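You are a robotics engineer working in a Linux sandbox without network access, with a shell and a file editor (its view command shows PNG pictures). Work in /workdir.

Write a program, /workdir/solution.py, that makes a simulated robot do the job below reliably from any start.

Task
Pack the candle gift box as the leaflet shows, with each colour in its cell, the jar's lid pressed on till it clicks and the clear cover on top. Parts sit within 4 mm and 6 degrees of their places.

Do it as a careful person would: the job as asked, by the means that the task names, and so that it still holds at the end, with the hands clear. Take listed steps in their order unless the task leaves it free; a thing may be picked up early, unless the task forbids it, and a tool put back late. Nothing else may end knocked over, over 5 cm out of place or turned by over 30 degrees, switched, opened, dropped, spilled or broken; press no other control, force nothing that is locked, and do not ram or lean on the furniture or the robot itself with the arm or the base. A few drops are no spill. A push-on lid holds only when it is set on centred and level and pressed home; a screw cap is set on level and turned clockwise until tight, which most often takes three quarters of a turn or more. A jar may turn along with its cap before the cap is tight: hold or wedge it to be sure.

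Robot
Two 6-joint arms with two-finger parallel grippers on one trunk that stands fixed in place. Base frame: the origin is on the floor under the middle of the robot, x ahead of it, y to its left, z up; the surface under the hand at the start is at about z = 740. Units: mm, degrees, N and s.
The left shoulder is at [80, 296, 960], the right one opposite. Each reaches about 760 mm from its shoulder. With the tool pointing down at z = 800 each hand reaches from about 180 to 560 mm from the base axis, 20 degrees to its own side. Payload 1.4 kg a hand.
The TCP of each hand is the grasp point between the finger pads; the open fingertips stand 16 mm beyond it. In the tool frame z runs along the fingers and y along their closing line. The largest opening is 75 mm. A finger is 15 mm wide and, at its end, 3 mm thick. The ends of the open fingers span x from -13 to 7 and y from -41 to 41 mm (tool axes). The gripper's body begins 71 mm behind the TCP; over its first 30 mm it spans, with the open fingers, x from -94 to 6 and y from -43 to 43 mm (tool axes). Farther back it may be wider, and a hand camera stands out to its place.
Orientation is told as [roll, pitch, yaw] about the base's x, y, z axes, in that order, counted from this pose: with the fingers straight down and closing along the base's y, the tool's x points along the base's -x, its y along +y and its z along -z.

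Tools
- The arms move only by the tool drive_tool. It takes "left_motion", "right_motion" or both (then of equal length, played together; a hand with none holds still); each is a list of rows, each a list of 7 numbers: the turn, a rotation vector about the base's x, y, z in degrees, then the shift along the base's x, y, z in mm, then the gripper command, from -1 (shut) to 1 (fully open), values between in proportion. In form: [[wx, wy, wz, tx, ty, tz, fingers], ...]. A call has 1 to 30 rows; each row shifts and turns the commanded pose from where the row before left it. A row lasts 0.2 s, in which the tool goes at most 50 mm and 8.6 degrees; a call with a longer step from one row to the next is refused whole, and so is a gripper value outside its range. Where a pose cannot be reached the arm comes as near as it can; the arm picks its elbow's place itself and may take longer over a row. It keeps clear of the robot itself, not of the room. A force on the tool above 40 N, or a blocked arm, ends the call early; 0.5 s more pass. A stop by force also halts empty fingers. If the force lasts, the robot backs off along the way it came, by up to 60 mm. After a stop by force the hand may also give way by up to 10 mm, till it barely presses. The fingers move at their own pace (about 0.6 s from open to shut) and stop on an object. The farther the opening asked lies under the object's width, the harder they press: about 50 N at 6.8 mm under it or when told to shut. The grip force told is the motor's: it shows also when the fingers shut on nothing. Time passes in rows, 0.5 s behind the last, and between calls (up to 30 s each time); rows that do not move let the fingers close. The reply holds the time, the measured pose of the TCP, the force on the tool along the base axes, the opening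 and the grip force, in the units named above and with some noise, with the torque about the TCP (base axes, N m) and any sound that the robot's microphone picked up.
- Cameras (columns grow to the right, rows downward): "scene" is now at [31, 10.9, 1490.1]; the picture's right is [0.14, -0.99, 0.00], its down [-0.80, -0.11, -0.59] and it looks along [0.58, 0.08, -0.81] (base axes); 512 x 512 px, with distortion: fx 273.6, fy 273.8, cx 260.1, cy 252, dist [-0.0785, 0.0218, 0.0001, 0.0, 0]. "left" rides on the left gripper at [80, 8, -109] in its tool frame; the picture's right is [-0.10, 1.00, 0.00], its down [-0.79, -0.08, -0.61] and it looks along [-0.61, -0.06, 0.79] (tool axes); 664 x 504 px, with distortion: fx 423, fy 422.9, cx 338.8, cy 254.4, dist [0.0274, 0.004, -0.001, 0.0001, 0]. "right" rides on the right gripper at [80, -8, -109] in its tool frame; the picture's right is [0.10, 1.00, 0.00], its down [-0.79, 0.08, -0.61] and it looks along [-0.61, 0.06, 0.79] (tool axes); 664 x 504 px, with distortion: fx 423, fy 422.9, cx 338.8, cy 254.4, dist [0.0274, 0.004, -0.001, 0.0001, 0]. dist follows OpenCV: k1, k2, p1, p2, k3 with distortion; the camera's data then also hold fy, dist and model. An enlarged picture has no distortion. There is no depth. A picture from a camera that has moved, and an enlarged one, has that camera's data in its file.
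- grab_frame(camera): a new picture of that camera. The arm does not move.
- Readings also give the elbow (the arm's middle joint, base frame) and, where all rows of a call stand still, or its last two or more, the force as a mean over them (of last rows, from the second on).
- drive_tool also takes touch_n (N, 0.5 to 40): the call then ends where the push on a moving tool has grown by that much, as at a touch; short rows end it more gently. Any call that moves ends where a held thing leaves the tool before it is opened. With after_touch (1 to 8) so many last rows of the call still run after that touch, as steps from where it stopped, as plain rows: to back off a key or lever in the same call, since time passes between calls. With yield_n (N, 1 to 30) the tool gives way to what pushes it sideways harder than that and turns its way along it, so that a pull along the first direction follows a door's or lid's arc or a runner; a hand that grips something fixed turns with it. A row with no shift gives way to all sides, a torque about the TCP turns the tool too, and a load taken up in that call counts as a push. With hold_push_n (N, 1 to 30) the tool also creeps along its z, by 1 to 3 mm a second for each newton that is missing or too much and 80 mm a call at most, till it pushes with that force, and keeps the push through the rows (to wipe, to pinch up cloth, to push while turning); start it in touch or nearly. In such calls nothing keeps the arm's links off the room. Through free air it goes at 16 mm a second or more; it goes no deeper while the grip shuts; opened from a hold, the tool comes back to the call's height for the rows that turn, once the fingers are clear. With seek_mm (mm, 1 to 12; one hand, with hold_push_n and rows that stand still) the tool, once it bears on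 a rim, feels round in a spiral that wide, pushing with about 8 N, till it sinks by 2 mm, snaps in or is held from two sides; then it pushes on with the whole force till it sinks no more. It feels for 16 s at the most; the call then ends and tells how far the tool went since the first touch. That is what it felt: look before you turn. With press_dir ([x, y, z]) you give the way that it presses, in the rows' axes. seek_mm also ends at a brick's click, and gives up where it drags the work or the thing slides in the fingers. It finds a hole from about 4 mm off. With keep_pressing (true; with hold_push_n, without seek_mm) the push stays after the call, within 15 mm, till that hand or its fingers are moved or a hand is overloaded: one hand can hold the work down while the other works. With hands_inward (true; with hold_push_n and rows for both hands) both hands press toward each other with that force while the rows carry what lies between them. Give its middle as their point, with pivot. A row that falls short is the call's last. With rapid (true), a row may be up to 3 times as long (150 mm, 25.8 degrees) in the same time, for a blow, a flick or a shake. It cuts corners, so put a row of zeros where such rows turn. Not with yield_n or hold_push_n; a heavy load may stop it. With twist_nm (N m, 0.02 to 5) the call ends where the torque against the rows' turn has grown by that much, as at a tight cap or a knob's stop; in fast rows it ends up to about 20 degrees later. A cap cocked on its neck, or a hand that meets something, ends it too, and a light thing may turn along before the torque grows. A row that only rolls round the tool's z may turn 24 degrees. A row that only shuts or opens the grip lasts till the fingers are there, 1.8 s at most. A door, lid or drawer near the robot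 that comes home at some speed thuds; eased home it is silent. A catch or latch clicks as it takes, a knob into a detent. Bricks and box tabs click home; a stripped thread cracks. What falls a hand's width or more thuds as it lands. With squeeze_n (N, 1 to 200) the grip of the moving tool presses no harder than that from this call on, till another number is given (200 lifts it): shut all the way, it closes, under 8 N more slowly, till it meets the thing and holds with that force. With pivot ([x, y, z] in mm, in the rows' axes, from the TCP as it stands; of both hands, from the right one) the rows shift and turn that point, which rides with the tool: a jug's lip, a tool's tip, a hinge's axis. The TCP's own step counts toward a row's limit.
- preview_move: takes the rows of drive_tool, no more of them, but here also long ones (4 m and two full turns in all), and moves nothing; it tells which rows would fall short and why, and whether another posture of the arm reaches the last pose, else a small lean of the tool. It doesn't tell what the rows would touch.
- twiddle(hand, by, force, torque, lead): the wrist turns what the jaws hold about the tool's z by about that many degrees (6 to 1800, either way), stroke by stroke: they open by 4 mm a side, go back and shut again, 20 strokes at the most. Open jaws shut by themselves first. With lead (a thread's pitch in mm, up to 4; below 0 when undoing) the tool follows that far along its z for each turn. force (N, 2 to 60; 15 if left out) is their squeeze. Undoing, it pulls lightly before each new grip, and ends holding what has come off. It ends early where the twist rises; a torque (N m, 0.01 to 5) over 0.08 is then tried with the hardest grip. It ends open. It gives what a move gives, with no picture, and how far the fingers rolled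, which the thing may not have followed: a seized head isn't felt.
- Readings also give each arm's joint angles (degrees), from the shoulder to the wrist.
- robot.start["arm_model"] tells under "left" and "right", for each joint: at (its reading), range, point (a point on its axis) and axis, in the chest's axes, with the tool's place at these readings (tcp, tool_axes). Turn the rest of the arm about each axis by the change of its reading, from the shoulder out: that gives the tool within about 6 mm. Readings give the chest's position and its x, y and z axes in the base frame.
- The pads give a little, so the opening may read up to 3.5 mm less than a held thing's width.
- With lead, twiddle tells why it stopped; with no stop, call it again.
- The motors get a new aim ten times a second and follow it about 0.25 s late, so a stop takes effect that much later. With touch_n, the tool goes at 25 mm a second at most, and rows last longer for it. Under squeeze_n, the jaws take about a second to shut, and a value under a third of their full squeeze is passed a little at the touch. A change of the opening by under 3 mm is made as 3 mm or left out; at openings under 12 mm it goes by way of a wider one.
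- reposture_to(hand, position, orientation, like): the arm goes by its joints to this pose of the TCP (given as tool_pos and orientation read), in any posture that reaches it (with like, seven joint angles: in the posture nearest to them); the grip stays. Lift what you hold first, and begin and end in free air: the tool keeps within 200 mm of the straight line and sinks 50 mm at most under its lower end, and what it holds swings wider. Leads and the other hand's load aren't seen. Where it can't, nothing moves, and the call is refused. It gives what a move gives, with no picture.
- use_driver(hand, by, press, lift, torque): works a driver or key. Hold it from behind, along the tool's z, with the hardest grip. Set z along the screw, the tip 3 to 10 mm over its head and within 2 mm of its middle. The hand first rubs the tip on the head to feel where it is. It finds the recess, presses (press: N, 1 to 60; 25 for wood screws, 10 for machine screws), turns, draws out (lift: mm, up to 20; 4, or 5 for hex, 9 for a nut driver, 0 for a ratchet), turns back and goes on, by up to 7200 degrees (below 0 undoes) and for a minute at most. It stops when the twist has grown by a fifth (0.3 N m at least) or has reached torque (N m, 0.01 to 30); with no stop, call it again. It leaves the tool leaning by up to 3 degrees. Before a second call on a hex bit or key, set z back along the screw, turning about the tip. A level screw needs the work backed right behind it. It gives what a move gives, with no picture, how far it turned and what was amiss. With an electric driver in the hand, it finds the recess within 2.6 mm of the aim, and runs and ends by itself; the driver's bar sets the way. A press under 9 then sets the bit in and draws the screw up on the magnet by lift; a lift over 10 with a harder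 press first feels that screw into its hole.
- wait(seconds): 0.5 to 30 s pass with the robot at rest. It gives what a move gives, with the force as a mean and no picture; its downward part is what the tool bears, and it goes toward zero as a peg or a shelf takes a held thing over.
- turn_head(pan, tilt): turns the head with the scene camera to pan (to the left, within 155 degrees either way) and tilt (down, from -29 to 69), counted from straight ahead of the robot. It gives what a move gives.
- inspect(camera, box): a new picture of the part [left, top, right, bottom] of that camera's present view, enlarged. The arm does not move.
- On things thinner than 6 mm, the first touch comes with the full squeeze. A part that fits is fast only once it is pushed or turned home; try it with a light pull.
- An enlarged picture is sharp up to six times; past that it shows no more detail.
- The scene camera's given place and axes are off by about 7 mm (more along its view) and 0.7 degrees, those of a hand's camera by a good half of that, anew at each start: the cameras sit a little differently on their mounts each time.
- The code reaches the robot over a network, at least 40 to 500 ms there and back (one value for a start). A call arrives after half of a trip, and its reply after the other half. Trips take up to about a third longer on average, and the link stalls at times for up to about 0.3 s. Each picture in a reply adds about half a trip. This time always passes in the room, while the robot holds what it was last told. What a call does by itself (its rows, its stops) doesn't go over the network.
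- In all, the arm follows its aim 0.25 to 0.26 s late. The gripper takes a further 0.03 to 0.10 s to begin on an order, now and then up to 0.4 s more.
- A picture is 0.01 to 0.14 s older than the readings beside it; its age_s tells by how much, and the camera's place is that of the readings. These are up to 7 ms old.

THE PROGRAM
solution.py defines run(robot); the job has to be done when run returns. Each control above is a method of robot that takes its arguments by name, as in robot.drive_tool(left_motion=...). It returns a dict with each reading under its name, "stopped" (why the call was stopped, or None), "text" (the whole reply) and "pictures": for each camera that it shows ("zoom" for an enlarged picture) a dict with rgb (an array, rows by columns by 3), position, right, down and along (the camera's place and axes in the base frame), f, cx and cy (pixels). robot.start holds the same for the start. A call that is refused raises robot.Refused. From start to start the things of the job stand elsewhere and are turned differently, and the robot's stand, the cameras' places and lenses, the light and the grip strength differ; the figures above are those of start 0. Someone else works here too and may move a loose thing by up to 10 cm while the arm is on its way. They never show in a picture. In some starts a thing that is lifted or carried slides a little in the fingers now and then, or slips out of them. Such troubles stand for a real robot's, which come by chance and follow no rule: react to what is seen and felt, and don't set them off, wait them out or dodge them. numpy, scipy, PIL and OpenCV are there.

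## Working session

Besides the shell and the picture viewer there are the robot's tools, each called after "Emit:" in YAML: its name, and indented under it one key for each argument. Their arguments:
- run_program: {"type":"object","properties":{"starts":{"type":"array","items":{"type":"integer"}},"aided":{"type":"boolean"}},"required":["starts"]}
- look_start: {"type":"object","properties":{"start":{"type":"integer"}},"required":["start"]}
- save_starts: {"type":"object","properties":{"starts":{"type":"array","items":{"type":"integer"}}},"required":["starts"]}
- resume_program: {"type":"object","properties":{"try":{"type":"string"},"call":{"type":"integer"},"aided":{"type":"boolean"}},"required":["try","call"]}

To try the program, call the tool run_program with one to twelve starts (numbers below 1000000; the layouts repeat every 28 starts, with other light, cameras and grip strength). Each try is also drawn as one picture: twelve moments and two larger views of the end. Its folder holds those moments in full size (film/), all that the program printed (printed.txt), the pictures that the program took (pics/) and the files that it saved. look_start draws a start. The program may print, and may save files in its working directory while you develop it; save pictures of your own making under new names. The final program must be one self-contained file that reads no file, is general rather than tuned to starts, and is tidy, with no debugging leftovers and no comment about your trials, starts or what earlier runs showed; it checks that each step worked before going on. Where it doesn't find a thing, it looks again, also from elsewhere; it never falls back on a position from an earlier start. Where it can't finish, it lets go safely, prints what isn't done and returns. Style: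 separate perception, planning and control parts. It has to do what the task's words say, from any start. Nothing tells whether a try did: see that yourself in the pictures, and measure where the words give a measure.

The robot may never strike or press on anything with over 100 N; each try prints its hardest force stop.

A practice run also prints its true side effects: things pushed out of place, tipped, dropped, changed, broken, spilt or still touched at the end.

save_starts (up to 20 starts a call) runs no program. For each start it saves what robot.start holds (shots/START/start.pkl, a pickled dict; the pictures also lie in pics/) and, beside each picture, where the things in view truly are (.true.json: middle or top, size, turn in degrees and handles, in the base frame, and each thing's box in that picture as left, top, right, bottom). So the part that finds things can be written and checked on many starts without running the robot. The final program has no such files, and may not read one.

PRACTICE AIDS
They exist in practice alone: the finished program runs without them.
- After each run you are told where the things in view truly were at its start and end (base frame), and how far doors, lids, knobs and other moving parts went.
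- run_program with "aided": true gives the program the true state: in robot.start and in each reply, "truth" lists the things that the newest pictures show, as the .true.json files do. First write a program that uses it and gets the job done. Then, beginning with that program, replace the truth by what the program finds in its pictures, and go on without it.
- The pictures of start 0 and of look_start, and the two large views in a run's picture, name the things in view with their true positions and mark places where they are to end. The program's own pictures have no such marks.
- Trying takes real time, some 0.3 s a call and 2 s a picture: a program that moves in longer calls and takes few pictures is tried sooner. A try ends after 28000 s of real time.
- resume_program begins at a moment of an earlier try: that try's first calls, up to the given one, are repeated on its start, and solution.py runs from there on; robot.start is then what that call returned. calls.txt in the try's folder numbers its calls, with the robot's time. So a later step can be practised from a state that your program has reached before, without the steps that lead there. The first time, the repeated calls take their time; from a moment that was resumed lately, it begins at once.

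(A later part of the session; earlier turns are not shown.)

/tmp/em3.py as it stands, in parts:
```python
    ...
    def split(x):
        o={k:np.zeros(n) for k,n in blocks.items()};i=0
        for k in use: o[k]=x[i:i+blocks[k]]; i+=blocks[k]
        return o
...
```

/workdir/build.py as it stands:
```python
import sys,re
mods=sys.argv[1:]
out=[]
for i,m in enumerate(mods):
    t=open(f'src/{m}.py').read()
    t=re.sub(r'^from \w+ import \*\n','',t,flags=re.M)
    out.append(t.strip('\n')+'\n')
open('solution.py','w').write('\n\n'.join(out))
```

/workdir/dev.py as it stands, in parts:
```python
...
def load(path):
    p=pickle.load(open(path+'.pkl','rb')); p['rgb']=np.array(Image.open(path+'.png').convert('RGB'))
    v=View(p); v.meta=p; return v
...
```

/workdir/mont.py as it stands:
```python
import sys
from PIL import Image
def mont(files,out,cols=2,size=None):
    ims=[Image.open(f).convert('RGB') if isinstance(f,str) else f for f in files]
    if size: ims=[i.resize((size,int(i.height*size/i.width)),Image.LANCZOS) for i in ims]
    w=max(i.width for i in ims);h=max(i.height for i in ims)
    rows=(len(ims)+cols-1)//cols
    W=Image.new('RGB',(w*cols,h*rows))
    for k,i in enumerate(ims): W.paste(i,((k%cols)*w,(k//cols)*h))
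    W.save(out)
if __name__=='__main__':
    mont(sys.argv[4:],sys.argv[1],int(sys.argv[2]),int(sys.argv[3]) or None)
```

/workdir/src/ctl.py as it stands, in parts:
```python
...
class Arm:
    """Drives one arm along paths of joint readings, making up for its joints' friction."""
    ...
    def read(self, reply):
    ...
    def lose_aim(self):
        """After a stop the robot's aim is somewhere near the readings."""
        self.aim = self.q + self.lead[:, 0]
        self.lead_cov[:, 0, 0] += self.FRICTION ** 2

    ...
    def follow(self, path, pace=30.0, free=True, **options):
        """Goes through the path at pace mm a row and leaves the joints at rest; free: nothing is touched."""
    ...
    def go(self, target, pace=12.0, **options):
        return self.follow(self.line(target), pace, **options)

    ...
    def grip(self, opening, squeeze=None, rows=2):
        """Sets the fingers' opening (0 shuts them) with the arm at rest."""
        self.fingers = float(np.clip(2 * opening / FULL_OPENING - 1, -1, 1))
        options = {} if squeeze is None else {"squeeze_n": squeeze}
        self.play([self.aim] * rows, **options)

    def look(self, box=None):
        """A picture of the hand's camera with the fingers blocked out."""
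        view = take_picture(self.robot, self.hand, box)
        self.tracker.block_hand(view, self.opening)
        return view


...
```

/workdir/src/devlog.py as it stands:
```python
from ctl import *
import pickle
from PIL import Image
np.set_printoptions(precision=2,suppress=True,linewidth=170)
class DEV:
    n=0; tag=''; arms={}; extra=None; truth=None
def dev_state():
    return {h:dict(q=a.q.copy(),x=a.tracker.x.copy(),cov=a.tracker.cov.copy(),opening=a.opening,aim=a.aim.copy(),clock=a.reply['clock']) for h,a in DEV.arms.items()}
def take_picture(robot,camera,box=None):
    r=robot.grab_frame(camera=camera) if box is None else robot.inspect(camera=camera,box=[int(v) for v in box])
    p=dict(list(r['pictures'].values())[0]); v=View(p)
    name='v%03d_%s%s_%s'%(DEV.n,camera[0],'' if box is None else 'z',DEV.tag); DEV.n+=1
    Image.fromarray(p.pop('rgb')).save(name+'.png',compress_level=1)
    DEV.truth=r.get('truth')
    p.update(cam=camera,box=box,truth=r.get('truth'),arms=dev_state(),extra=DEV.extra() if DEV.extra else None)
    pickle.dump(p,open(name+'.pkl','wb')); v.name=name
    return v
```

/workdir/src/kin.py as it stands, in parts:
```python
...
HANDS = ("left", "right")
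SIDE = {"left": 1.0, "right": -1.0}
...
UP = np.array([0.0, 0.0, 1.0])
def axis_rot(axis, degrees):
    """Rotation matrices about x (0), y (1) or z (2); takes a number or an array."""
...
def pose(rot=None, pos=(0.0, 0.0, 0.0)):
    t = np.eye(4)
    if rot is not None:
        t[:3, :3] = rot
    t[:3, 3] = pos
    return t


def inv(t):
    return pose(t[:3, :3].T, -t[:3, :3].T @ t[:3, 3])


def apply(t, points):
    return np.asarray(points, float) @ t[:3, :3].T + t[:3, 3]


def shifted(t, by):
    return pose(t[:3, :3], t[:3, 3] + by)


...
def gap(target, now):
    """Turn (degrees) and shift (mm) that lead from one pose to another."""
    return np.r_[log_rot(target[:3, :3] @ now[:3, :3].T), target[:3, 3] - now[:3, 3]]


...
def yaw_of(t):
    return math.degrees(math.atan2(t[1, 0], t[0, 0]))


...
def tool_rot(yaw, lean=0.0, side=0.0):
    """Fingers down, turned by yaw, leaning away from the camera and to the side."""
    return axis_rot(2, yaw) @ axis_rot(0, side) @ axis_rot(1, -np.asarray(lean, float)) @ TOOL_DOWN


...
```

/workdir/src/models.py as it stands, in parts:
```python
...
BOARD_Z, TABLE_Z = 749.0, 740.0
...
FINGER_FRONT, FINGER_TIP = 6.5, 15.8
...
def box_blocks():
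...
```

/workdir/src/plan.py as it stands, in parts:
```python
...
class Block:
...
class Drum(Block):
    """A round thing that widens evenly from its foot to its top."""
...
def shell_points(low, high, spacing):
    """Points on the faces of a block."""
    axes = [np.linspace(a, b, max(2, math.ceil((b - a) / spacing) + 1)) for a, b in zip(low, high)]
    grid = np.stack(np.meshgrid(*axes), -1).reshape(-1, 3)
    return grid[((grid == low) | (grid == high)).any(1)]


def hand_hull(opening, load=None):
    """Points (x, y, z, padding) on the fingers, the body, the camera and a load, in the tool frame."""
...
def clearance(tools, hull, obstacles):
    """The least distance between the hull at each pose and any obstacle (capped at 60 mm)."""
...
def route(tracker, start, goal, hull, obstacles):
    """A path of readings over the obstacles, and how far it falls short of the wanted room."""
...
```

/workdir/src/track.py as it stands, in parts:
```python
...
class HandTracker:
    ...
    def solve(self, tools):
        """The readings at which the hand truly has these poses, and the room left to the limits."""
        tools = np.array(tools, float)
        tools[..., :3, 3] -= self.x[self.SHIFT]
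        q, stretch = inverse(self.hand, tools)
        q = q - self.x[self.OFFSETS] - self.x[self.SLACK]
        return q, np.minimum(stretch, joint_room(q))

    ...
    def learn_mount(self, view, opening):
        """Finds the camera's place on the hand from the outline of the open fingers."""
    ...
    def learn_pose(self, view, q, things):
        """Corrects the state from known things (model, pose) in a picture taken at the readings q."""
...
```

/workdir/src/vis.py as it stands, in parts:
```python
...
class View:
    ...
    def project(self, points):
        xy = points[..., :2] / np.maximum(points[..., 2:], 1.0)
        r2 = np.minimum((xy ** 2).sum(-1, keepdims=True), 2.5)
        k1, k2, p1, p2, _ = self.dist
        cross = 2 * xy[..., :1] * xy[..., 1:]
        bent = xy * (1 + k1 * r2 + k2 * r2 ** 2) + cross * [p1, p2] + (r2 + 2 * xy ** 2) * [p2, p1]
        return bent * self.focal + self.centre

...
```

```bash
cd /workdir/runs/008_start0 && sed 's/ left joints allow.*//; s/ right joints allow.*//' printed.txt | cut -c1-190 | head -95; ls | head -130 | grep png | tr '\n' ' '
```

```text
3.3 transit room 17.1 lack -32.0 ok True miss [-0.49  0.09  0.29  0.09 -0.88 -1.21] F [0.8 0.4 1. ] w 74.9 None
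5.6 transit room 17.1 lack -32.0 ok True miss [ 0.01  0.09 -0.1  -0.51 -0.09  0.21] F [0.4 0.  0.2] w 74.9 None
mount True
11.4 transit room 28.9 lack -32.0 ok True miss [ 0.17 -0.4  -0.38 -0.7  -0.8   3.3 ] F [0.3 0.4 0. ] w 74.9 None
   learn v003_l_cal True score 297 share 0.87 surprise 1.5 corr [ 0.2  -1.03  2.99 -1.53  0.08  2.44] doubt [0.25 0.25 0.32 0.28 0.37 0.72]
15.6 transit room 29.9 lack -26.1 ok True miss [ 0.16  0.36  0.1  -0.99  1.13 -1.93] F [ 0.1 -0.2  0.2] w 74.9 None
   learn v004_l_cal True score 296 share 0.72 surprise 2.7 corr [-0.22 -0.08 -0.41 -0.24 -1.55 -0.72] doubt [0.2  0.16 0.3  0.38 0.23 0.37]
20.8 transit room 22.5 lack -25.6 ok True miss [-0.34 -0.13 -0.15  0.54 -1.65 -1.21] F [ 0.5 -0.1 -0.1] w 74.9 None
   learn v005_l_cal True score 291 share 0.74 surprise 1.1 corr [ 0.11 -0.04  0.08  0.59  0.2  -0.86] doubt [0.16 0.17 0.26 0.22 0.29 0.43]
lead [[ 0.04  0.08  0.04 -0.04 -0.09  0.12]
 [ 0.42  0.95  0.69  0.53  0.59  0.54]]
GRASP 3 (25, 0, np.float64(16.443541100543143), np.float64(16.67559814453125))
27.0 transit room 67.3 lack -1.0 ok True miss [ 0.24 -0.46 -0.25  3.1   0.88  0.18] F [-1.2 -0.2 -0.6] w 21.8 None
   learn v006_l_hover True score 445 share 0.66 surprise 3.0 corr [-0.35 -0.28 -0.    0.95 -1.42  0.23] doubt [0.12 0.17 0.29 0.71 0.17 0.32]
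29.4   settle True miss [ 0.09 -0.48 -0.17 -0.29  0.69 -0.94] F [-0.3  0.5  0.2] w 21.8 None
31.8 down miss [-0.11 -0.25  0.14 -0.15  0.6  -0.3 ] F [1.8 0.2 0.1] w 21.8 None
31.8   settle True miss [-0.11 -0.25  0.14 -0.15  0.6  -0.3 ] F [1.8 0.2 0.1] w 21.8 None
33.9 gripped miss [-0.22 -0.23 -0.01 -0.35 -0.4  -0.39] F [ 1.3 -0.5 -0.9] w 2.3 None
held vs plan [ 0.21 -0.23 -0.08  0.35 -0.54  0.24]
36.8 lifted miss [-0.1  -0.71  0.15  3.08 -0.09  6.29] F [ 2.9 -0.1 -0.2] w 2.3 None
42.2 transit room 17.2 lack -1.0 ok True miss [  0.23   1.31  -0.59  -2.32  -0.13 -12.16] F [-5.1  3.4 -0.4] w 2.3 None
   learn v010_l_over True score 186 share 0.75 surprise 2.7 corr [ 0.15  0.07 -0.04 -0.21  0.66 -2.57] doubt [0.15 0.12 0.25 0.27 0.49 0.35]
45.1   settle False miss [ 0.23  0.35  0.37 -1.03  0.82 -2.26] F [-0.9  0.6 -0.7] w 2.3 None
46.6   settle False miss [-0.18 -0.   -0.24 -0.05 -1.05 -1.63] F [-0.5  0.4  1.4] w 2.3 None
48.1   settle False miss [ 0.24  0.29  0.02 -1.22  0.55 -1.78] F [ 1.  -0.5  1. ] w 2.3 None
49.7   settle True miss [ 0.02 -0.07 -0.02  0.28 -0.23 -0.4 ] F [-0.5  0.3  0.2] w 2.3 None
   learn v011_l_over2 True score 162 share 0.67 surprise 0.6 corr [-0.07 -0.06 -0.06 -0.07 -0.31  0.63] doubt [0.14 0.11 0.25 0.23 0.47 0.33]
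49.7   settle True miss [ 0.09 -0.01  0.04  0.35  0.08 -1.04] F [-0.5  0.3  0.2] w 2.3 None
52.2 z33 miss [ 0.   -0.17  0.02  0.48  0.06 -0.88] F [-2.7  1.8  1.4] w 2.3 None
   learn v013_l_z33 True score 156 share 0.65 surprise 0.2 corr [ 0.01  0.01 -0.01 -0.12  0.17 -0.07] doubt [0.14 0.1  0.24 0.22 0.44 0.31]
54.8 z25 miss [-0.01 -0.19  0.03  0.72 -0.19 -0.69] F [-0.5  0.8  0.7] w 2.3 None
57.1 z12 miss [ 0.02 -0.16  0.12  0.91  0.58  0.1 ] F [-6.8  3.2 -0.7] w 2.3 None
59.5 z0 miss [ 0.02 -0.17 -0.06  0.23 -0.03 -1.46] F [-2.9  2.   1.4] w 2.3 None
   learn v015_l_z0 True score 130 share 0.61 surprise 0.5 corr [ 0.    0.03  0.02 -0.1   0.48 -0.26] doubt [0.14 0.11 0.25 0.22 0.55 0.31]
61.8 open miss [ 0.02 -0.2  -0.08  0.22 -0.5  -1.21] F [-3.   2.   1.1] w 14.0 None
   learn v017_l_after True score 160 share 0.64 surprise 0.6 corr [ 0.09  0.11  0.02 -0.37  0.44 -0.97] doubt [0.14 0.1  0.25 0.21 0.44 0.31]
[('short card divider', [514.0, 14.0, 771.0], -90.0, 0), ('short card divider', [483.0, 212.0, 766.0], 0.0, 0), ('long card divider', [483.0, 179.0, 766.0], 0.0, 180), ('long card divider', 
GRASP 2 (5, 0, np.float64(15.687130995468507), np.float64(18.5206298828125))
72.1 transit room 31.8 lack -1.0 ok True miss [ 0.35 -0.22  0.65  0.4   2.28  1.14] F [ 0.2  0.3 -0.2] w 22.2 None
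   learn v018_l_hover True score 389 share 0.75 surprise 5.4 corr [-0.16 -0.21 -0.16  0.94 -2.28  0.56] doubt [0.13 0.12 0.24 0.42 0.16 0.36]
74.4   settle False miss [-0.05 -0.45  0.14  1.62  0.63  1.29] F [-2.6  0.7 -0.2] w 22.2 None
76.0   settle True miss [ 0.1   0.16  0.05 -1.16  0.51  1.35] F [ 1.2 -0.4 -0.3] w 22.2 None
77.7 down miss [-0.07 -0.32  0.12  1.66  0.    1.55] F [-3.9  1.5  0.5] w 22.2 None
79.3   settle True miss [ 0.05  0.19  0.03 -0.61 -0.1   1.49] F [ 1.3 -0.4 -0.7] w 22.2 None
81.5 gripped miss [-0.02  0.16  0.11 -0.35  0.28  1.51] F [ 1.4 -0.2 -0.2] w 2.3 None
held vs plan [ 0.01  0.16 -0.12  0.3   0.26 -1.54]
84.4 lifted miss [-0.25 -1.11  0.    3.26 -1.76  5.95] F [ 0.  -0.1 -1.1] w 2.3 None
89.7 transit room 16.3 lack -1.0 ok True miss [ 0.59  0.56 -0.39 -0.32  1.08 -6.35] F [-1.3  0.3  0.1] w 2.3 None
   learn v022_l_over True score 153 share 0.66 surprise 0.8 corr [ 0.09  0.    0.05  0.38  0.58 -0.74] doubt [0.15 0.12 0.24 0.23 0.34 0.37]
92.0   settle False miss [ 0.4   0.41 -0.02 -1.06  1.3  -4.78] F [ 0.5 -1.   0.5] w 2.3 None
93.5   settle False miss [ 0.13  0.11 -0.07  0.16  0.58 -2.37] F [-0.1 -0.1 -0.5] w 2.3 None
95.4   settle False miss [-0.05 -0.13 -0.06  0.92 -0.08 -0.69] F [ 2.  -2.1 -0.2] w 2.3 None
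97.0   settle True miss [ 0.    0.   -0.06  0.46  0.29 -0.48] F [ 3.6 -3.3  1.6] w 2.3 None
   learn v023_l_over2 True score 135 share 0.64 surprise 1.6 corr [ 0.01 -0.05  0.04  0.51  0.27 -0.34] doubt [0.15 0.12 0.23 0.22 0.32 0.36]
97.0   settle True miss [-0.    0.05 -0.1  -0.05  0.02 -0.14] F [ 3.6 -3.3  1.6] w 2.3 None
99.6 z33 miss [-0.2  -0.21 -0.08  0.89 -1.17 -0.61] F [-4.1  2.5  0.5] w 2.3 None
   learn v025_l_z33 True score 131 share 0.65 surprise 1.3 corr [ 0.    0.03 -0.04 -0.36 -0.17  0.19] doubt [0.15 0.12 0.23 0.21 0.31 0.36]
102.1 z25 miss [ 0.02 -0.14 -0.04  1.44 -0.61 -4.28] F [ 2.5 -0.3  3.6] w 2.3 None
104.7 z12 miss [-0.16 -0.15 -0.04  0.82 -0.61  1.48] F [-0.1 -0.4  0.2] w 2.3 None
107.0 z0 miss [-0.19 -0.26 -0.02  1.16 -0.4  -1.96] F [ 5.4 -3.4  2.5] w 2.3 None
   learn v027_l_z0 True score 65 share 0.53 surprise 5.1 corr [ 0.09 -0.03  0.16  0.93  0.93 -1.08] doubt [0.16 0.14 0.24 0.23 0.49 0.38]
109.2 open miss [-0.3  -0.28 -0.27  0.74 -1.98  0.86] F [ 1.3 -1.8  0.2] w 14.0 None
   learn v029_l_after True score 129 share 0.63 surprise 0.9 corr [ 0.02 -0.03  0.11  0.48  0.39 -0.31] doubt [0.15 0.12 0.23 0.21 0.34 0.38]
[('short card divider', [513.0, 14.0, 771.0], -91.0, 0), ('short card divider', [451.0, 16.0, 771.0], -90.0, 0), ('long card divider', [483.0, 179.0, 766.0], 0.0, 180), ('long card divider',
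GRASP 1 (15, -4, np.float64(12.375040893983964), np.float64(15.303204134247096))
119.5 transit room 48.0 lack -1.0 ok True miss [ 0.03 -0.86  0.87  4.42  1.71  4.61] F [-0.8  0.2 -1.5] w 22.2 None
   learn v030_l_hover True score 285 share 0.65 surprise 1.8 corr [-0.15 -0.11 -0.12  0.5  -1.3   0.4 ] doubt [0.12 0.12 0.23 0.48 0.16 0.35]
122.0   settle True miss [-0.12 -0.97 -0.03  1.11 -0.41  1.4 ] F [ 1.1  0.1 -0.3] w 22.2 None
123.8 down miss [-0.15 -0.67 -0.13  0.75 -1.13  1.79] F [ 1.  -0.1 -0.6] w 22.2 None
125.3   settle False miss [-0.13 -0.54 -0.12  0.27 -0.75  0.79] F [-0.1  0.3 -1.4] w 22.2 None
126.9   settle False miss [-0.06 -0.55 -0.11  0.17 -0.84  0.79] F [-1.8  0.1 -1.2] w 22.2 None
128.4   settle True miss [-0.12 -0.31 -0.03 -0.68  0.14  0.77] F [-0.6  0.4 -1.5] w 22.2 None
130.6 gripped miss [-0.03 -0.27 -0.02 -0.81  0.35  0.66] F [-1.8  0.9  0.2] w 2.3 None
held vs plan [ 0.04 -0.27  0.02  0.45  0.33 -0.83]
133.5 lifted miss [-0.07 -0.28  0.04  0.57  0.    1.02] F [0.1 1.2 0. ] w 2.3 None
137.5 transit room 10.7 lack -1.0 ok True miss [ 0.17 -0.22  0.53  1.69  1.84  1.11] F [-4.3  3.1 -0.8] w 2.3 None
   learn v034_l_over True score 162 share 0.58 surprise 0.6 corr [ 0.06  0.06  0.04 -0.19  0.03 -1.17] doubt [0.12 0.11 0.24 0.35 0.24 0.36]
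139.7   settle False miss [-0.18 -0.39  0.13  0.87  0.99 -0.79] F [-0.8  0.7 -0.5] w 2.3 None
141.2   settle False miss [ 0.2   0.15  0.11 -1.76  2.14 -0.79] F [ 0.5 -0.3 -0.2] w 2.3 None
142.8   settle True miss [-0.26 -0.35  0.    0.18 -0.13 -0.84] F [ 2.5 -2.6  1. ] w 2.3 None
   learn v035_l_over2 True score 155 share 0.56 surprise 1.2 corr [ 0.05 -0.03  0.07  0.33  0.43 -0.14] doubt [0.11 0.11 0.23 0.33 0.22 0.34]
145.2   settle False miss [-0.45 -0.57  0.01  1.26 -1.1   3.54] F [ 2.3 -2.1 -0.7] w 2.3 None
146.8   settle False miss [-0.34 -0.36  0.03  0.38 -0.5   3.1 ] F [-2.4  1.3 -1.3] w 2.3 None
148.4   settle False miss [-0.21 -0.25 -0.04 -0.12 -0.71  1.98] F [ 3.8 -3.1  0.6] w 2.3 None
149.9   settle False miss [-0.32 -0.44  0.02  0.7  -1.1   2.68] F [-2.3  1.  -1.1] w 2.3 None
151.6   settle False miss [-0.34 -0.45 -0.04  1.42 -1.09  5.21] F [ 2.9 -1.7  0.4] w 2.3 None
153.2   settle False miss [-0.12 -0.07 -0.02  1.72 -1.13  0.79] F [ 2.7 -2.  -0.2] w 2.3 None
154.9 z33 miss [-0.13 -0.17 -0.1   1.15 -0.93 -1.92] F [ 1.3 -0.9  0.4] w 2.3 None
   learn v037_l_z33 True score 150 share 0.57 surprise 0.6 corr [ 0.05 -0.02  0.06  0.32  0.36 -0.28] doubt [0.11 0.11 0.23 0.35 0.22 0.33]
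157.5 z25 miss [-0.25 -0.23  0.22  0.27 -1.47 -1.55] F [-2.1  1.4 -0.5] w 2.3 None
159.8 z12 miss [-0.1  -0.01 -0.04  0.33 -0.23 -4.62] F [ 3.7 -3.3  2.5] w 2.3 None
162.4 z0 miss [-0.12 -0.15 -0.03  0.94 -0.49 -2.05] F [ 2.2 -0.7  1.7] w 2.3 None
   learn v039_l_z0 True score 115 share 0.53 surprise 0.6 corr [ 0.01  0.02  0.06  0.28  0.32 -0.47] doubt [0.1  0.12 0.24 0.34 0.21 0.33]
164.6 open miss [ 0.   -0.03 -0.16 -0.19 -0.63 -1.5 ] F [ 3.2 -2.8  1. ] w 14.0 None
   learn v041_l_after True score 161 share 0.57 surprise 0.4 corr [ 0.04  0.02  0.1   0.08  0.28 -0.42] doubt [0.11 0.1  0.23 0.3  0.22 0.33]
film.png v000_s_all.png v001_sz_box.png v002_l_mount.png v003_l_cal.png v004_l_cal.png v005_l_cal.png v006_l_hover.png v007_l_atgrip.png v008_l_gripped.png v009_l_lifted.png v010_l_over.png v011_l_over2.png v012_sz_over2.png v013_l_z33.png v014_sz_z33.png v015_l_z0.png v016_sz_z0.png v017_l_after.png v018_l_hover.png v019_l_atgrip.png v020_l_gripped.png v021_l_lifted.png v022_l_over.png v023_l_over2.png v024_sz_over2.png v025_l_z33.png v026_sz_z33.png v027_l_z0.png v028_sz_z0.png v029_l_after.png v030_l_hover.png v031_l_atgrip.png v032_l_gripped.png v033_l_lifted.png v034_l_over.png v035_l_over2.png v036_sz_over2.png v037_l_z33.png v038_sz_z33.png v039_l_z0.png v040_sz_z0.png v041_l_after.png v042_l_hover.png v043_l_atgrip.png v044_l_gripped.png v045_l_lifted.png v046_l_over.png v047_l_over2.png v048_sz_over2.png v049_l_z33.png v050_sz_z33.png v051_l_z0.png v052_sz_z0.png v053_l_after.png v054_sz_end.png 
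```

View /workdir/runs/008_start0/film.png

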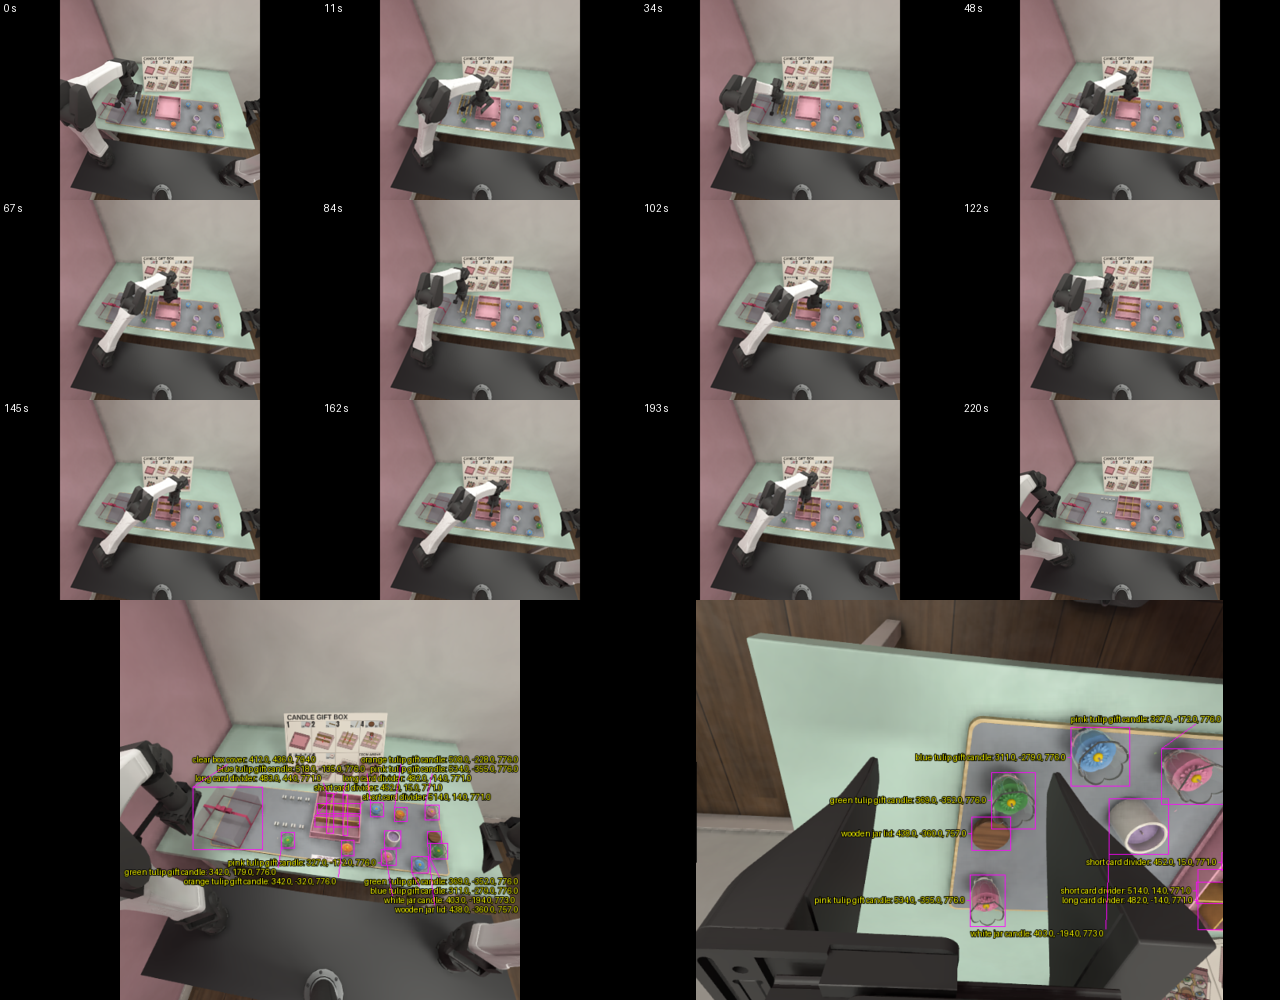

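```bash
cd /workdir/runs/008_start0 && python3 ../../mont.py /tmp/m1.png 4 450 v006_l_hover.png v009_l_lifted.png v011_l_over2.png v012_sz_over2.png v023_l_over2.png v024_sz_over2.png v035_l_over2.png v036_sz_over2.png v047_l_over2.png v048_sz_over2.png v053_l_after.png v054_sz_end.png; python3 -c "
import pickle
for n in ('v001_sz_box','v017_l_after','v029_l_after','v041_l_after','v054_sz_end'):
    print(n,[t for t in pickle.load(open(n+'.pkl','rb'))['truth'] if 'pink gift' in t['name']])
"
```

```text
v001_sz_box []
v017_l_after [{'name': 'shallow pink gift box', 'centre': [483.0, 15.0, 768.0], 'size': [192.0, 204.0, 39.0], 'yaw': -90.0, 'tilt': 0, 'foot_top_z': [749.0, 788.0]}]
v029_l_after [{'name': 'shallow pink gift box', 'centre': [482.0, 15.0, 768.0], 'size': [192.0, 204.0, 39.0], 'yaw': -90.0, 'tilt': 0, 'foot_top_z': [749.0, 788.0]}]
v041_l_after [{'name': 'shallow pink gift box', 'centre': [482.0, 15.0, 768.0], 'size': [192.0, 204.0, 39.0], 'yaw': -90.0, 'tilt': 0, 'foot_top_z': [749.0, 788.0]}]
v054_sz_end []
```

View /tmp/m1.png

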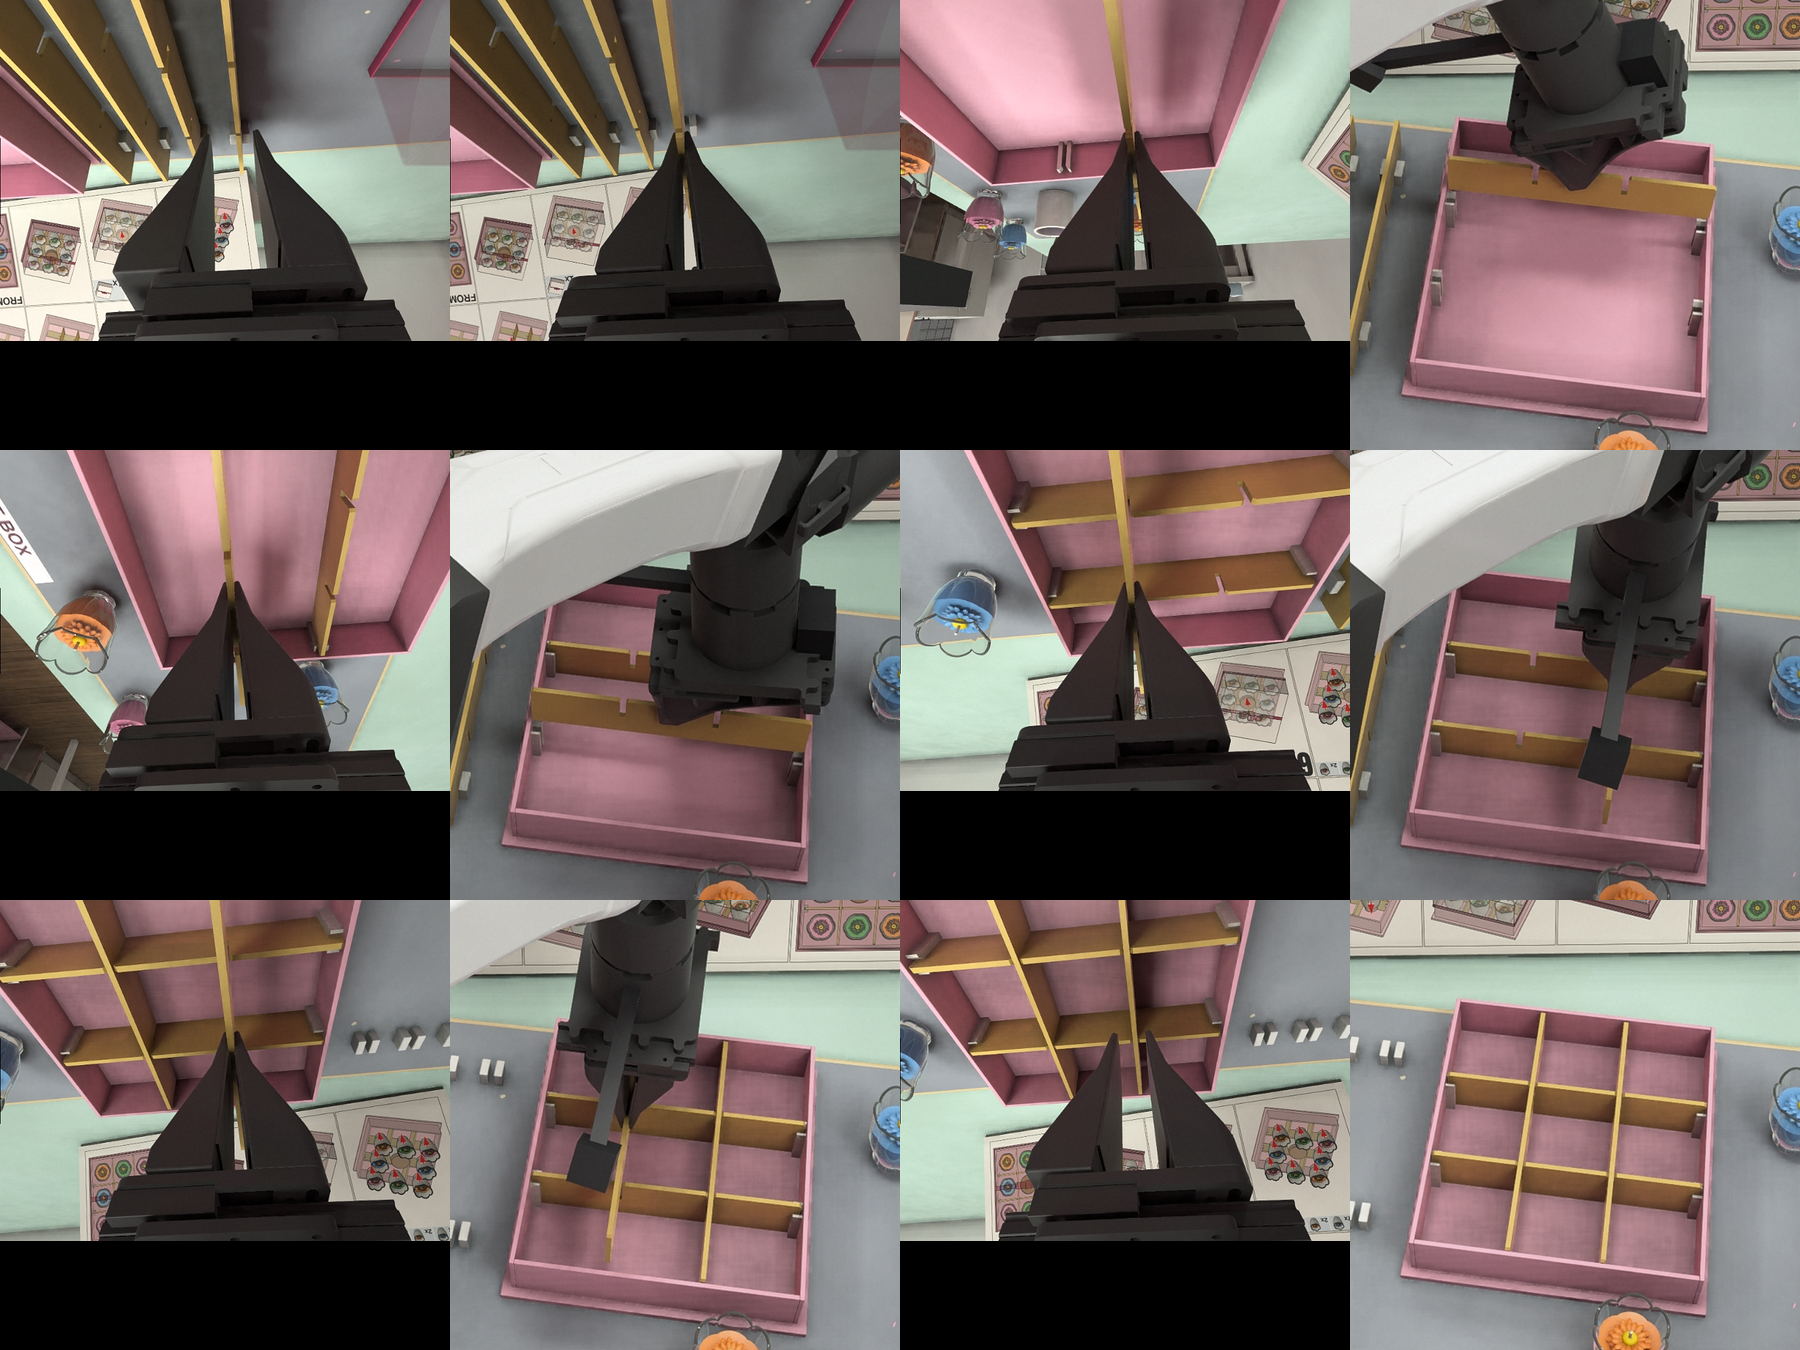

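```bash
cd /workdir
cat > src/p6.py <<'EOF'
from devlog import *
from plan import *
PAD=np.array([[x,0,z] for z in np.linspace(-20,FINGER_TIP,37) for x in np.linspace(np.interp(z,[-28,-15,-3,6,15.8],[-45,-33,-20.6,-13.6,-4.5]),6.5,9)])
def grasp(yaw,lean,point,depth):
    rot=tool_rot(yaw,lean); pad=PAD@rot.T; low=pad[:,2].min(); ins=pad[pad[:,2]<low+depth]
    return pose(rot,np.array(point,float)-[ins[:,0].mean(),ins[:,1].mean(),low+depth])
def run(robot):
    tr=robot.start['truth']
    d=[t for t in tr if t['name'].startswith('short')]
    bx,by=d[0]['centre'][0],max(t['centre'][1] for t in d)-230
    box=pose(None,(bx,by,BOARD_Z))
    fixed=[Block(np.eye(4),(0,-900,700),(1200,900,749))]+[Block(box,*b) for b in box_blocks()]
    fixed.append(Block(box@pose(axis_rot(1,33),(180,0,-9)),(0,-240,0),(20,240,320)))
    fixed.append(Block(box,(-92,128,0),(92,233,34)))
    parts=[]
    for t in tr:
        c=t['centre']
        for k in ('tulip','jar candle','lid','cover'):
            if k in t['name']: parts.append(dict(kind=k,name=t['name'],tilt=t['tilt'],h=t['size'][2],pose=pose(axis_rot(2,t['yaw']) if k=='cover' else None,(c[0],c[1],t['foot_top_z'][0]))))
    def solid(p): return Block(p['pose'],(-94,-100,0),(94,100,72)) if p['kind']=='cover' else Drum(p['pose'],23,23,p['h'])
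    def obst(skip=None): return fixed+[solid(p) for p in parts if p is not skip]
    arms={h:Arm(robot,h) for h in HANDS}; DEV.arms=arms
    def extra(a): return [l for l in a.reply['text'].split('\n') if not l.startswith(('left','right','chest','clock','head'))]
    def say(a,s,T): print('%.1f'%a.reply['clock'],s,'miss',gap(T,a.tool),'F',a.force,'w',a.opening,a.reply[a.hand+'_gripper_force'],a.reply['stopped'],*extra(a))
    def transit(a,T,load=None,skip=None):
        q,room=a.tracker.solve(T)
        path,lack=route(a.tracker,a.q,q,hand_hull(a.opening,load),obst(skip))
        ok=a.follow(path); say(a,'transit room %.1f lack %.1f ok %s'%(room,lack,ok),T)
    def learn(a,tag):
        DEV.tag=tag; v=a.look(); before=a.tool
        f=a.tracker.learn_pose(v,a.q,[(box_edges,box)])
        print('   learn',v.name,f.good,'score %.0f share %.2f surprise %.1f'%(f.score,f.share,f.surprise),'corr',gap(a.tool,before)); return v
    def settle(a,T,tol,at=(0,0,0)):
        ok=a.settle(T,tol,at); say(a,'  settle %s'%ok,T)
    def park(h): transit(arms[h],pose(tool_rot(0),(250,430*SIDE[h],960)))
    for h in HANDS: park(h)
    DEV.tag='all'; sv=take_picture(robot,'scene')
    def szoom(tag,pt,half=43):
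        DEV.tag=tag; c=sv.project(apply(inv(sv.told),pt)); return take_picture(robot,'scene',[c[0]-half,c[1]-half,c[0]+half,c[1]+half])
    def hzoom(a,v,pt,half=100):
        c=v.project(apply(inv(a.camera),pt)); c=np.clip(c,[half*1.3,half],[664-half*1.3,504-half]); a.look([c[0]-half*1.3,c[1]-half,c[0]+half*1.3,c[1]+half])
    def calib(h):
        a=arms[h]; s=SIDE[h]
        DEV.tag='mount'; print('mount',a.tracker.learn_mount(take_picture(robot,h),a.opening))
        for yaw,lean,p in ((-40,15,(-100,80,130)),(-90,25,(-30,100,110)),(0,15,(-100,60,110))):
            transit(a,pose(tool_rot(yaw*s,lean),box[:3,3]+np.array(p)*[1,s,1])); learn(a,'cal')
    def choose(a,p,target,depth,op,yaws=range(-120,121,10),top=None):
        best=None
        for lean in range(0,45,5):
            Gs=np.array([grasp(y,lean,(0,0,top or p['h']),depth) for y in yaws]); res=[]
            for base,o in ((p['pose'],op+12),(target,op)):
                Ts=base@Gs; Us=Ts.copy(); Us[:,2,3]+=50
                room=np.minimum(a.tracker.solve(Ts)[1],a.tracker.solve(Us)[1])
                res.append(np.minimum(room,12)*2+np.minimum(clearance(Ts,hand_hull(o),obst(p)),6)-1000*(room<2)-lean*.1)
            if p['kind']=='cover': i=j=np.argmax(res[0]+res[1])
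            else: i,j=res[0].argmax(),res[1].argmax()
            s=res[0][i]+res[1][j]
            if best is None or s>best[0]: best=(s,Gs[i],Gs[j],lean,yaws[i],yaws[j])
        print('GRASP',p['name'],best[0],best[3:]); return best[1:3]
    def carry(a,p,target,depth,width,squeeze,**kw):
        k=p['kind'][:3]
        G,G2=choose(a,p,target,depth,width+6,**kw); T=p['pose']@G; mid=apply(p['pose'],(0,0,kw.get('top') or p['h']/2))
        a.grip(75); transit(a,shifted(T,UP*45)); v=learn(a,k+'hover'); hzoom(a,v,mid,80)
        settle(a,shifted(T,UP*28),(1,1,2,1.5,1.5,3)); a.go(T); settle(a,T,(1,1,2,1.2,1.2,1))
        DEV.tag=k+'atgrip'; a.look(); a.grip(0,squeeze,rows=7); say(a,'gripped',T); held=inv(a.tool)@p['pose']
        DEV.tag=k+'gripped'; a.look(); a.go(shifted(T,UP*50),pace=15); say(a,'lifted',shifted(T,UP*50))
        DEV.tag=k+'lifted'; v=a.look(); hzoom(a,v,mid+UP*50,110)
        print([ (t['name'],t['centre'],t['yaw'],t['tilt']) for t in DEV.truth if t['name']==p['name']])
        D=target@G2@inv(G)@inv(held)
        load=shell_points((-94,-100,0),(94,100,72),30) if k=='cov' else shell_points((-20,-20,0),(20,20,p['h']),20)
        transit(a,shifted(D,UP*50),apply(held,load),p); learn(a,k+'over'); at=held[:3,3]
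        h0={'lid':8,'cov':38}.get(k,20)
        settle(a,shifted(D,UP*h0),(.6,.6,.5 if k=='cov' else 2,.7,.7,2),at); learn(a,k+'over2'); szoom(k+'over2',(bx,by,790),52)
        settle(a,shifted(D,UP*h0),(.6,.6,.5 if k=='cov' else 2,.7,.7,2),at)
        for z in {'lid':(3,0),'cov':(30,15,0)}.get(k,(6,0)):
            a.go(shifted(D,UP*z),pace=5,free=False); say(a,'z%d'%z,shifted(D,UP*z))
        learn(a,k+'down'); a.grip(width+8,200); say(a,'open',D); DEV.tag=k+'open'; a.look()
        a.go(shifted(a.tool,UP*40)); p['pose']=target; v=learn(a,k+'after')
        print([ (t['name'],t['centre'],t['yaw'],t['tilt']) for t in DEV.truth if t['name']==p['name'] or 'pink gift' in t['name']])
    calib('right'); a=arms['right']
    jar=[p for p in parts if 'jar c' in p['kind']][0]; lid=[p for p in parts if p['kind']=='lid'][0]
    carry(a,jar,box@pose(None,(0,0,5)),12,46,25)
    carry(a,lid,box@pose(None,(0,0,5+48-6)),7,46,25)
    szoom('lidon',(bx,by,790),43)
    a.grip(0,rows=4)
    G,_=choose(a,lid,lid['pose'],1,0); T=lid['pose']@G
    transit(a,shifted(T,UP*25)); learn(a,'press'); settle(a,shifted(T,UP*8),(2,2,3,1,1,2))
    rows=[[0,0,0,0,0,-3,-1]]*10
    a.read(robot.drive_tool(right_motion=rows,touch_n=4)); say(a,'touch',T); print(a.reply['text'])
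    a.read(robot.drive_tool(right_motion=[[0,0,0,0,0,0,-1]]*2)); say(a,'still',T)
    for f in (10,18,26):
        a.read(robot.drive_tool(right_motion=[[0,0,0,0,0,0,-1]]*15,hold_push_n=f,press_dir=[0,0,-1])); say(a,'push%d'%f,T); DEV.tag='push'; a.look()
        print([ (t['name'],t['centre'],t['yaw'],t['tilt']) for t in DEV.truth if 'jar' in t['name'] or 'pink gift' in t['name']])
    print(a.reply['text'])
    a.read(robot.drive_tool(right_motion=[[0,0,0,0,0,0,-1]]*3)); say(a,'still',T)
    for i in range(3):
        a.read(robot.drive_tool(right_motion=[[0,0,0,0,0,10,-1]]*1+[[0,0,0,0,0,0,-1]]*2)); say(a,'up10',T)
    a.read(robot.drive_tool(right_motion=[[0,0,0,0,0,10,-1]]*4)); say(a,'up40',T); a.lose_aim()
    v=learn(a,'pressed'); hzoom(a,v,(bx,by,800),80)
    tul=[p for p in parts if p['kind']=='tulip' and p['tilt']<3]; tul.sort(key=lambda p:p['pose'][1,3])
    for p,c,sq in zip(tul,((62,-58),(0,-58),(-62,-58)),(12,25,200)):
        carry(a,p,box@pose(None,(*c,5)),17,44,sq)
    park('right'); calib('left'); a=arms['left']
    cov=[p for p in parts if p['kind']=='cover'][0]
    carry(a,cov,box@pose(axis_rot(2,90 if yaw_of(cov['pose'])>0 else -90),(0,0,4)),13,24,200,yaws=[0,180],top=90)
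    park('left'); szoom('end',(bx,by,790),52)
EOF
python3 build.py kin vis models track plan ctl devlog p6 && python3 -c "import solution"; python3 - <<'EOF'
import json,glob
for s in range(20):
    T=json.load(open(f'/workdir/shots/{s}/pics/000_scene.true.json'))['things']
    print(s,[(t['name'].split()[1 if 'tulip' not in t['name'] else 0],[int(v) for v in t['centre']],int(t['yaw']),t['tilt']) for t in T if ('divider' not in t['name'] and t['tilt']>1) or 'cover' in t['name']])
EOF
```

```text
0 [('box', [412, 436, 794], 82, 0)]
1 [('pink', [506, -496, 760], 28, 84), ('box', [509, 395, 792], -165, 3), ('jar', [304, -455, 755], 17, 29)]
2 [('orange', [391, -466, 759], -170, 84), ('jar', [281, -70, 769], -126, 17), ('box', [408, 401, 794], 67, 0), ('jar', [478, -411, 754], 153, 20)]
3 [('box', [481, 360, 794], 157, 0)]
4 [('jar', [223, -230, 768], 127, 13), ('box', [361, 372, 794], 90, 0)]
5 [('green', [294, -404, 759], 7, 84), ('orange', [469, -405, 759], -159, 84), ('box', [358, 432, 794], 169, 0), ('jar', [229, -202, 749], 112, 5)]
6 [('box', [543, 498, 794], -123, 0)]
7 [('box', [573, 318, 794], -179, 0)]
8 [('box', [482, 501, 794], -115, 0)]
9 [('orange', [509, -403, 759], -20, 84), ('box', [507, 513, 792], -92, 3), ('jar', [287, -62, 753], -94, 20)]
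10 [('box', [419, 445, 794], 144, 0)]
11 [('box', [542, 453, 794], 60, 0), ('jar', [657, -273, 754], 47, 22)]
12 [('blue', [704, -367, 759], -91, 84), ('box', [440, 353, 794], -29, 0)]
13 [('green', [664, -214, 759], -90, 84), ('orange', [514, -364, 759], 150, 84), ('box', [416, 512, 794], 136, 0), ('jar', [443, -306, 755], -45, 26)]
14 [('pink', [446, -559, 759], -2, 84), ('box', [474, 352, 794], -178, 0)]
15 [('orange', [610, -434, 760], -86, 84), ('box', [472, 309, 794], -117, 0)]
16 [('jar', [226, -291, 768], 74, 14), ('box', [485, 319, 793], -146, 4)]
17 [('jar', [272, -184, 768], 116, 11), ('box', [531, 406, 794], -27, 0)]
18 [('box', [407, 497, 794], -138, 0)]
19 [('jar', [373, -243, 768], 134, 13), ('box', [680, 452, 792], 5, 3)]
```

Emit:
run_program:
  starts: [0]
  aided: true

```text
start 0: the program crashed; ended at 391 s after 182 calls; force stops 0; side effects: none; picture: runs/009_start0/film.png
truly, at the start (base frame, mm): short card divider middle [483.0, 245.0, 766.0], turned 0.0 degrees; short card divider middle [483.0, 212.0, 766.0], turned 0.0 degrees; long card divider middle [483.0, 179.0, 766.0], turned 0.0 degrees; long card divider middle [483.0, 146.0, 766.0], turned 0.0 degrees; pink tulip gift candle middle [534.0, -355.0, 776.0], turned 131.0 degrees; pink tulip gift candle middle [327.0, -172.0, 776.0], turned 146.0 degrees; green tulip gift candle middle [342.0, 179.0, 776.0], turned -109.0 degrees; green tulip gift candle middle [369.0, -352.0, 776.0], turned 131.0 degrees; orange tulip gift candle middle [508.0, -228.0, 776.0], turned -141.0 degrees; orange tulip gift candle middle [342.0, -32.0, 776.0], turned 176.0 degrees; blue tulip gift candle middle [311.0, -279.0, 776.0], turned 117.0 degrees; blue tulip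 gift candle middle [518.0, -135.0, 776.0], turned -90.0 degrees; white jar candle middle [403.0, -194.0, 773.0], turned -4.0 degrees; clear box cover middle [412.0, 436.0, 794.0], turned 82.0 degrees; wooden jar lid middle [438.0, -360.0, 757.0], turned 90.0 degrees; gift box board middle [448.0, 40.0, 751.0], turned -90.0 degrees
truly, at the end (base frame, mm): short card divider middle [483.0, 245.0, 766.0], turned 0.0 degrees; short card divider middle [483.0, 212.0, 766.0], turned 0.0 degrees; long card divider middle [483.0, 179.0, 766.0], turned 0.0 degrees; long card divider middle [483.0, 146.0, 766.0], turned 0.0 degrees; pink tulip gift candle middle [533.0, -313.0, 768.0], turned 158.0 degrees; pink tulip gift candle middle [327.0, -172.0, 776.0], turned 146.0 degrees; green tulip gift candle middle [342.0, 179.0, 776.0], turned -109.0 degrees; orange tulip gift candle middle [508.0, -228.0, 776.0], turned -141.0 degrees; orange tulip gift candle middle [342.0, -32.0, 776.0], turned 176.0 degrees; blue tulip gift candle middle [311.0, -279.0, 776.0], turned 117.0 degrees; blue tulip gift candle middle [515.0, -146.0, 776.0], turned -70.0 degrees; white jar candle middle [410.0, -94.0, 777.0], turned 7.0 degrees; clear box cover middle [412.0, 436.0, 794.0], turned 82.0 degrees; wooden jar lid middle [486.0, -43.0, 762.0], turned 178.0 degrees; shallow pink gift box middle [470.0, -41.0, 768.0], turned -81.0 degrees; gift box board middle [448.0, 40.0, 751.0], turned -90.0 degrees
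iss [ 2.   -6.22 -0.34 54.77  6.62 17.29] F [-3.2  4.2 15. ] w 51.1 0.0 None
   learn v047_r_tulafter False score 2 share 0.03 surprise 0.2 corr [0. 0. 0. 0. 0. 0.]
[('pink tulip gift candle', [533.0, -313.0, 768.0], 158.0, 84), ('pink tulip gift candle', [327.0, -172.0, 776.0], 146.0, 0), ('shallow pink gift box', [480.0, -31.0, 768.0], -92.0, 0)]
GRASP green tulip gift candle 60.0 (0, -120, -40)
289.0 transit room 14.8 lack 0.0 ok True miss [  2.63 -17.39  -1.35   3.75  13.17   4.  ] F [-2.5  1.1 -0.1] w 74.9 0.0 None
   learn v048_r_tulhover False score 0 share 0.00 surprise 0.0 corr [0. 0. 0. 0. 0. 0.]
310.7   settle False miss [ -1.5  -10.86  -1.47  -1.25   5.09 -12.89] F [-3.7  1.1 -0.4] w 74.9 0.0 None
332.9   settle False miss [ -1.87  -6.94  -0.59  -7.55   3.47 -20.57] F [-2.9  0.7  0.6] w 74.9 0.1 None
338.3 gripped miss [ -1.7   -7.59  -0.6   -6.28   4.33 -19.25] F [-3.1  1.5 -0.3] w 0.0 38.6 None
341.1 lifted miss [ -1.33  -5.82  -0.1   -6.66   3.4  -21.55] F [-3.8  0.1  0.5] w 0.0 38.4 None
[('green tulip gift candle', [342.0, 179.0, 776.0], -109.0, 0), ('green tulip gift candle', [369.0, -352.0, 776.0], 131.0, 0)]
344.2 transit room -17.5 lack -1.0 ok False miss [   2.4    -0.42   79.13  176.82  310.22 -138.81] F [ 0.7 -0.4 -0.5] w 0.0 38.4 None
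   learn v054_r_tulover False score 0 share 0.00 surprise 0.0 corr [0. 0. 0. 0. 0. 0.]
356.1   settle False miss [  3.11  -2.96   7.04 300.6   -8.96   5.36] F [ 0.7 -0.7  1.4] w 0.0 38.0 None
   learn v055_r_tulover2 False score 2 share 0.08 surprise 0.0 corr [0. 0. 0. 0. 0. 0.]
390.8   settle False miss [-1.28  2.16  0.53 13.05  6.65 33.84] F [6.8 4.7 0.2] w 0.0 38.8 None
Traceback (most recent call last):
  File "solution.py", line 947, in run
    carry(a,p,box@pose(None,(*c,5)),17,44,sq)
    ~~~~~^^^^^^^^^^^^^^^^^^^^^^^^^^^^^^^^^^^^
  File "solution.py", line 921, in carry
    a.go(shifted(D,UP*z),pace=5,free=False); say(a,'z%d'%z,shifted(D,UP*z))
    ~~~~^^^^^^^^^^^^^^^^^^^^^^^^^^^^^^^^^^^
  File "solution.py", line 784, in go
    return self.follow(self.line(target), pace, **options)
                       ~~~~~~~~~^^^^^^^^
  File "solution.py", line 780, in line
    raise Blocked("the %s hand cannot reach its aim" % self.hand)
<run_path>.Blocked: the right hand cannot reach its aim
```

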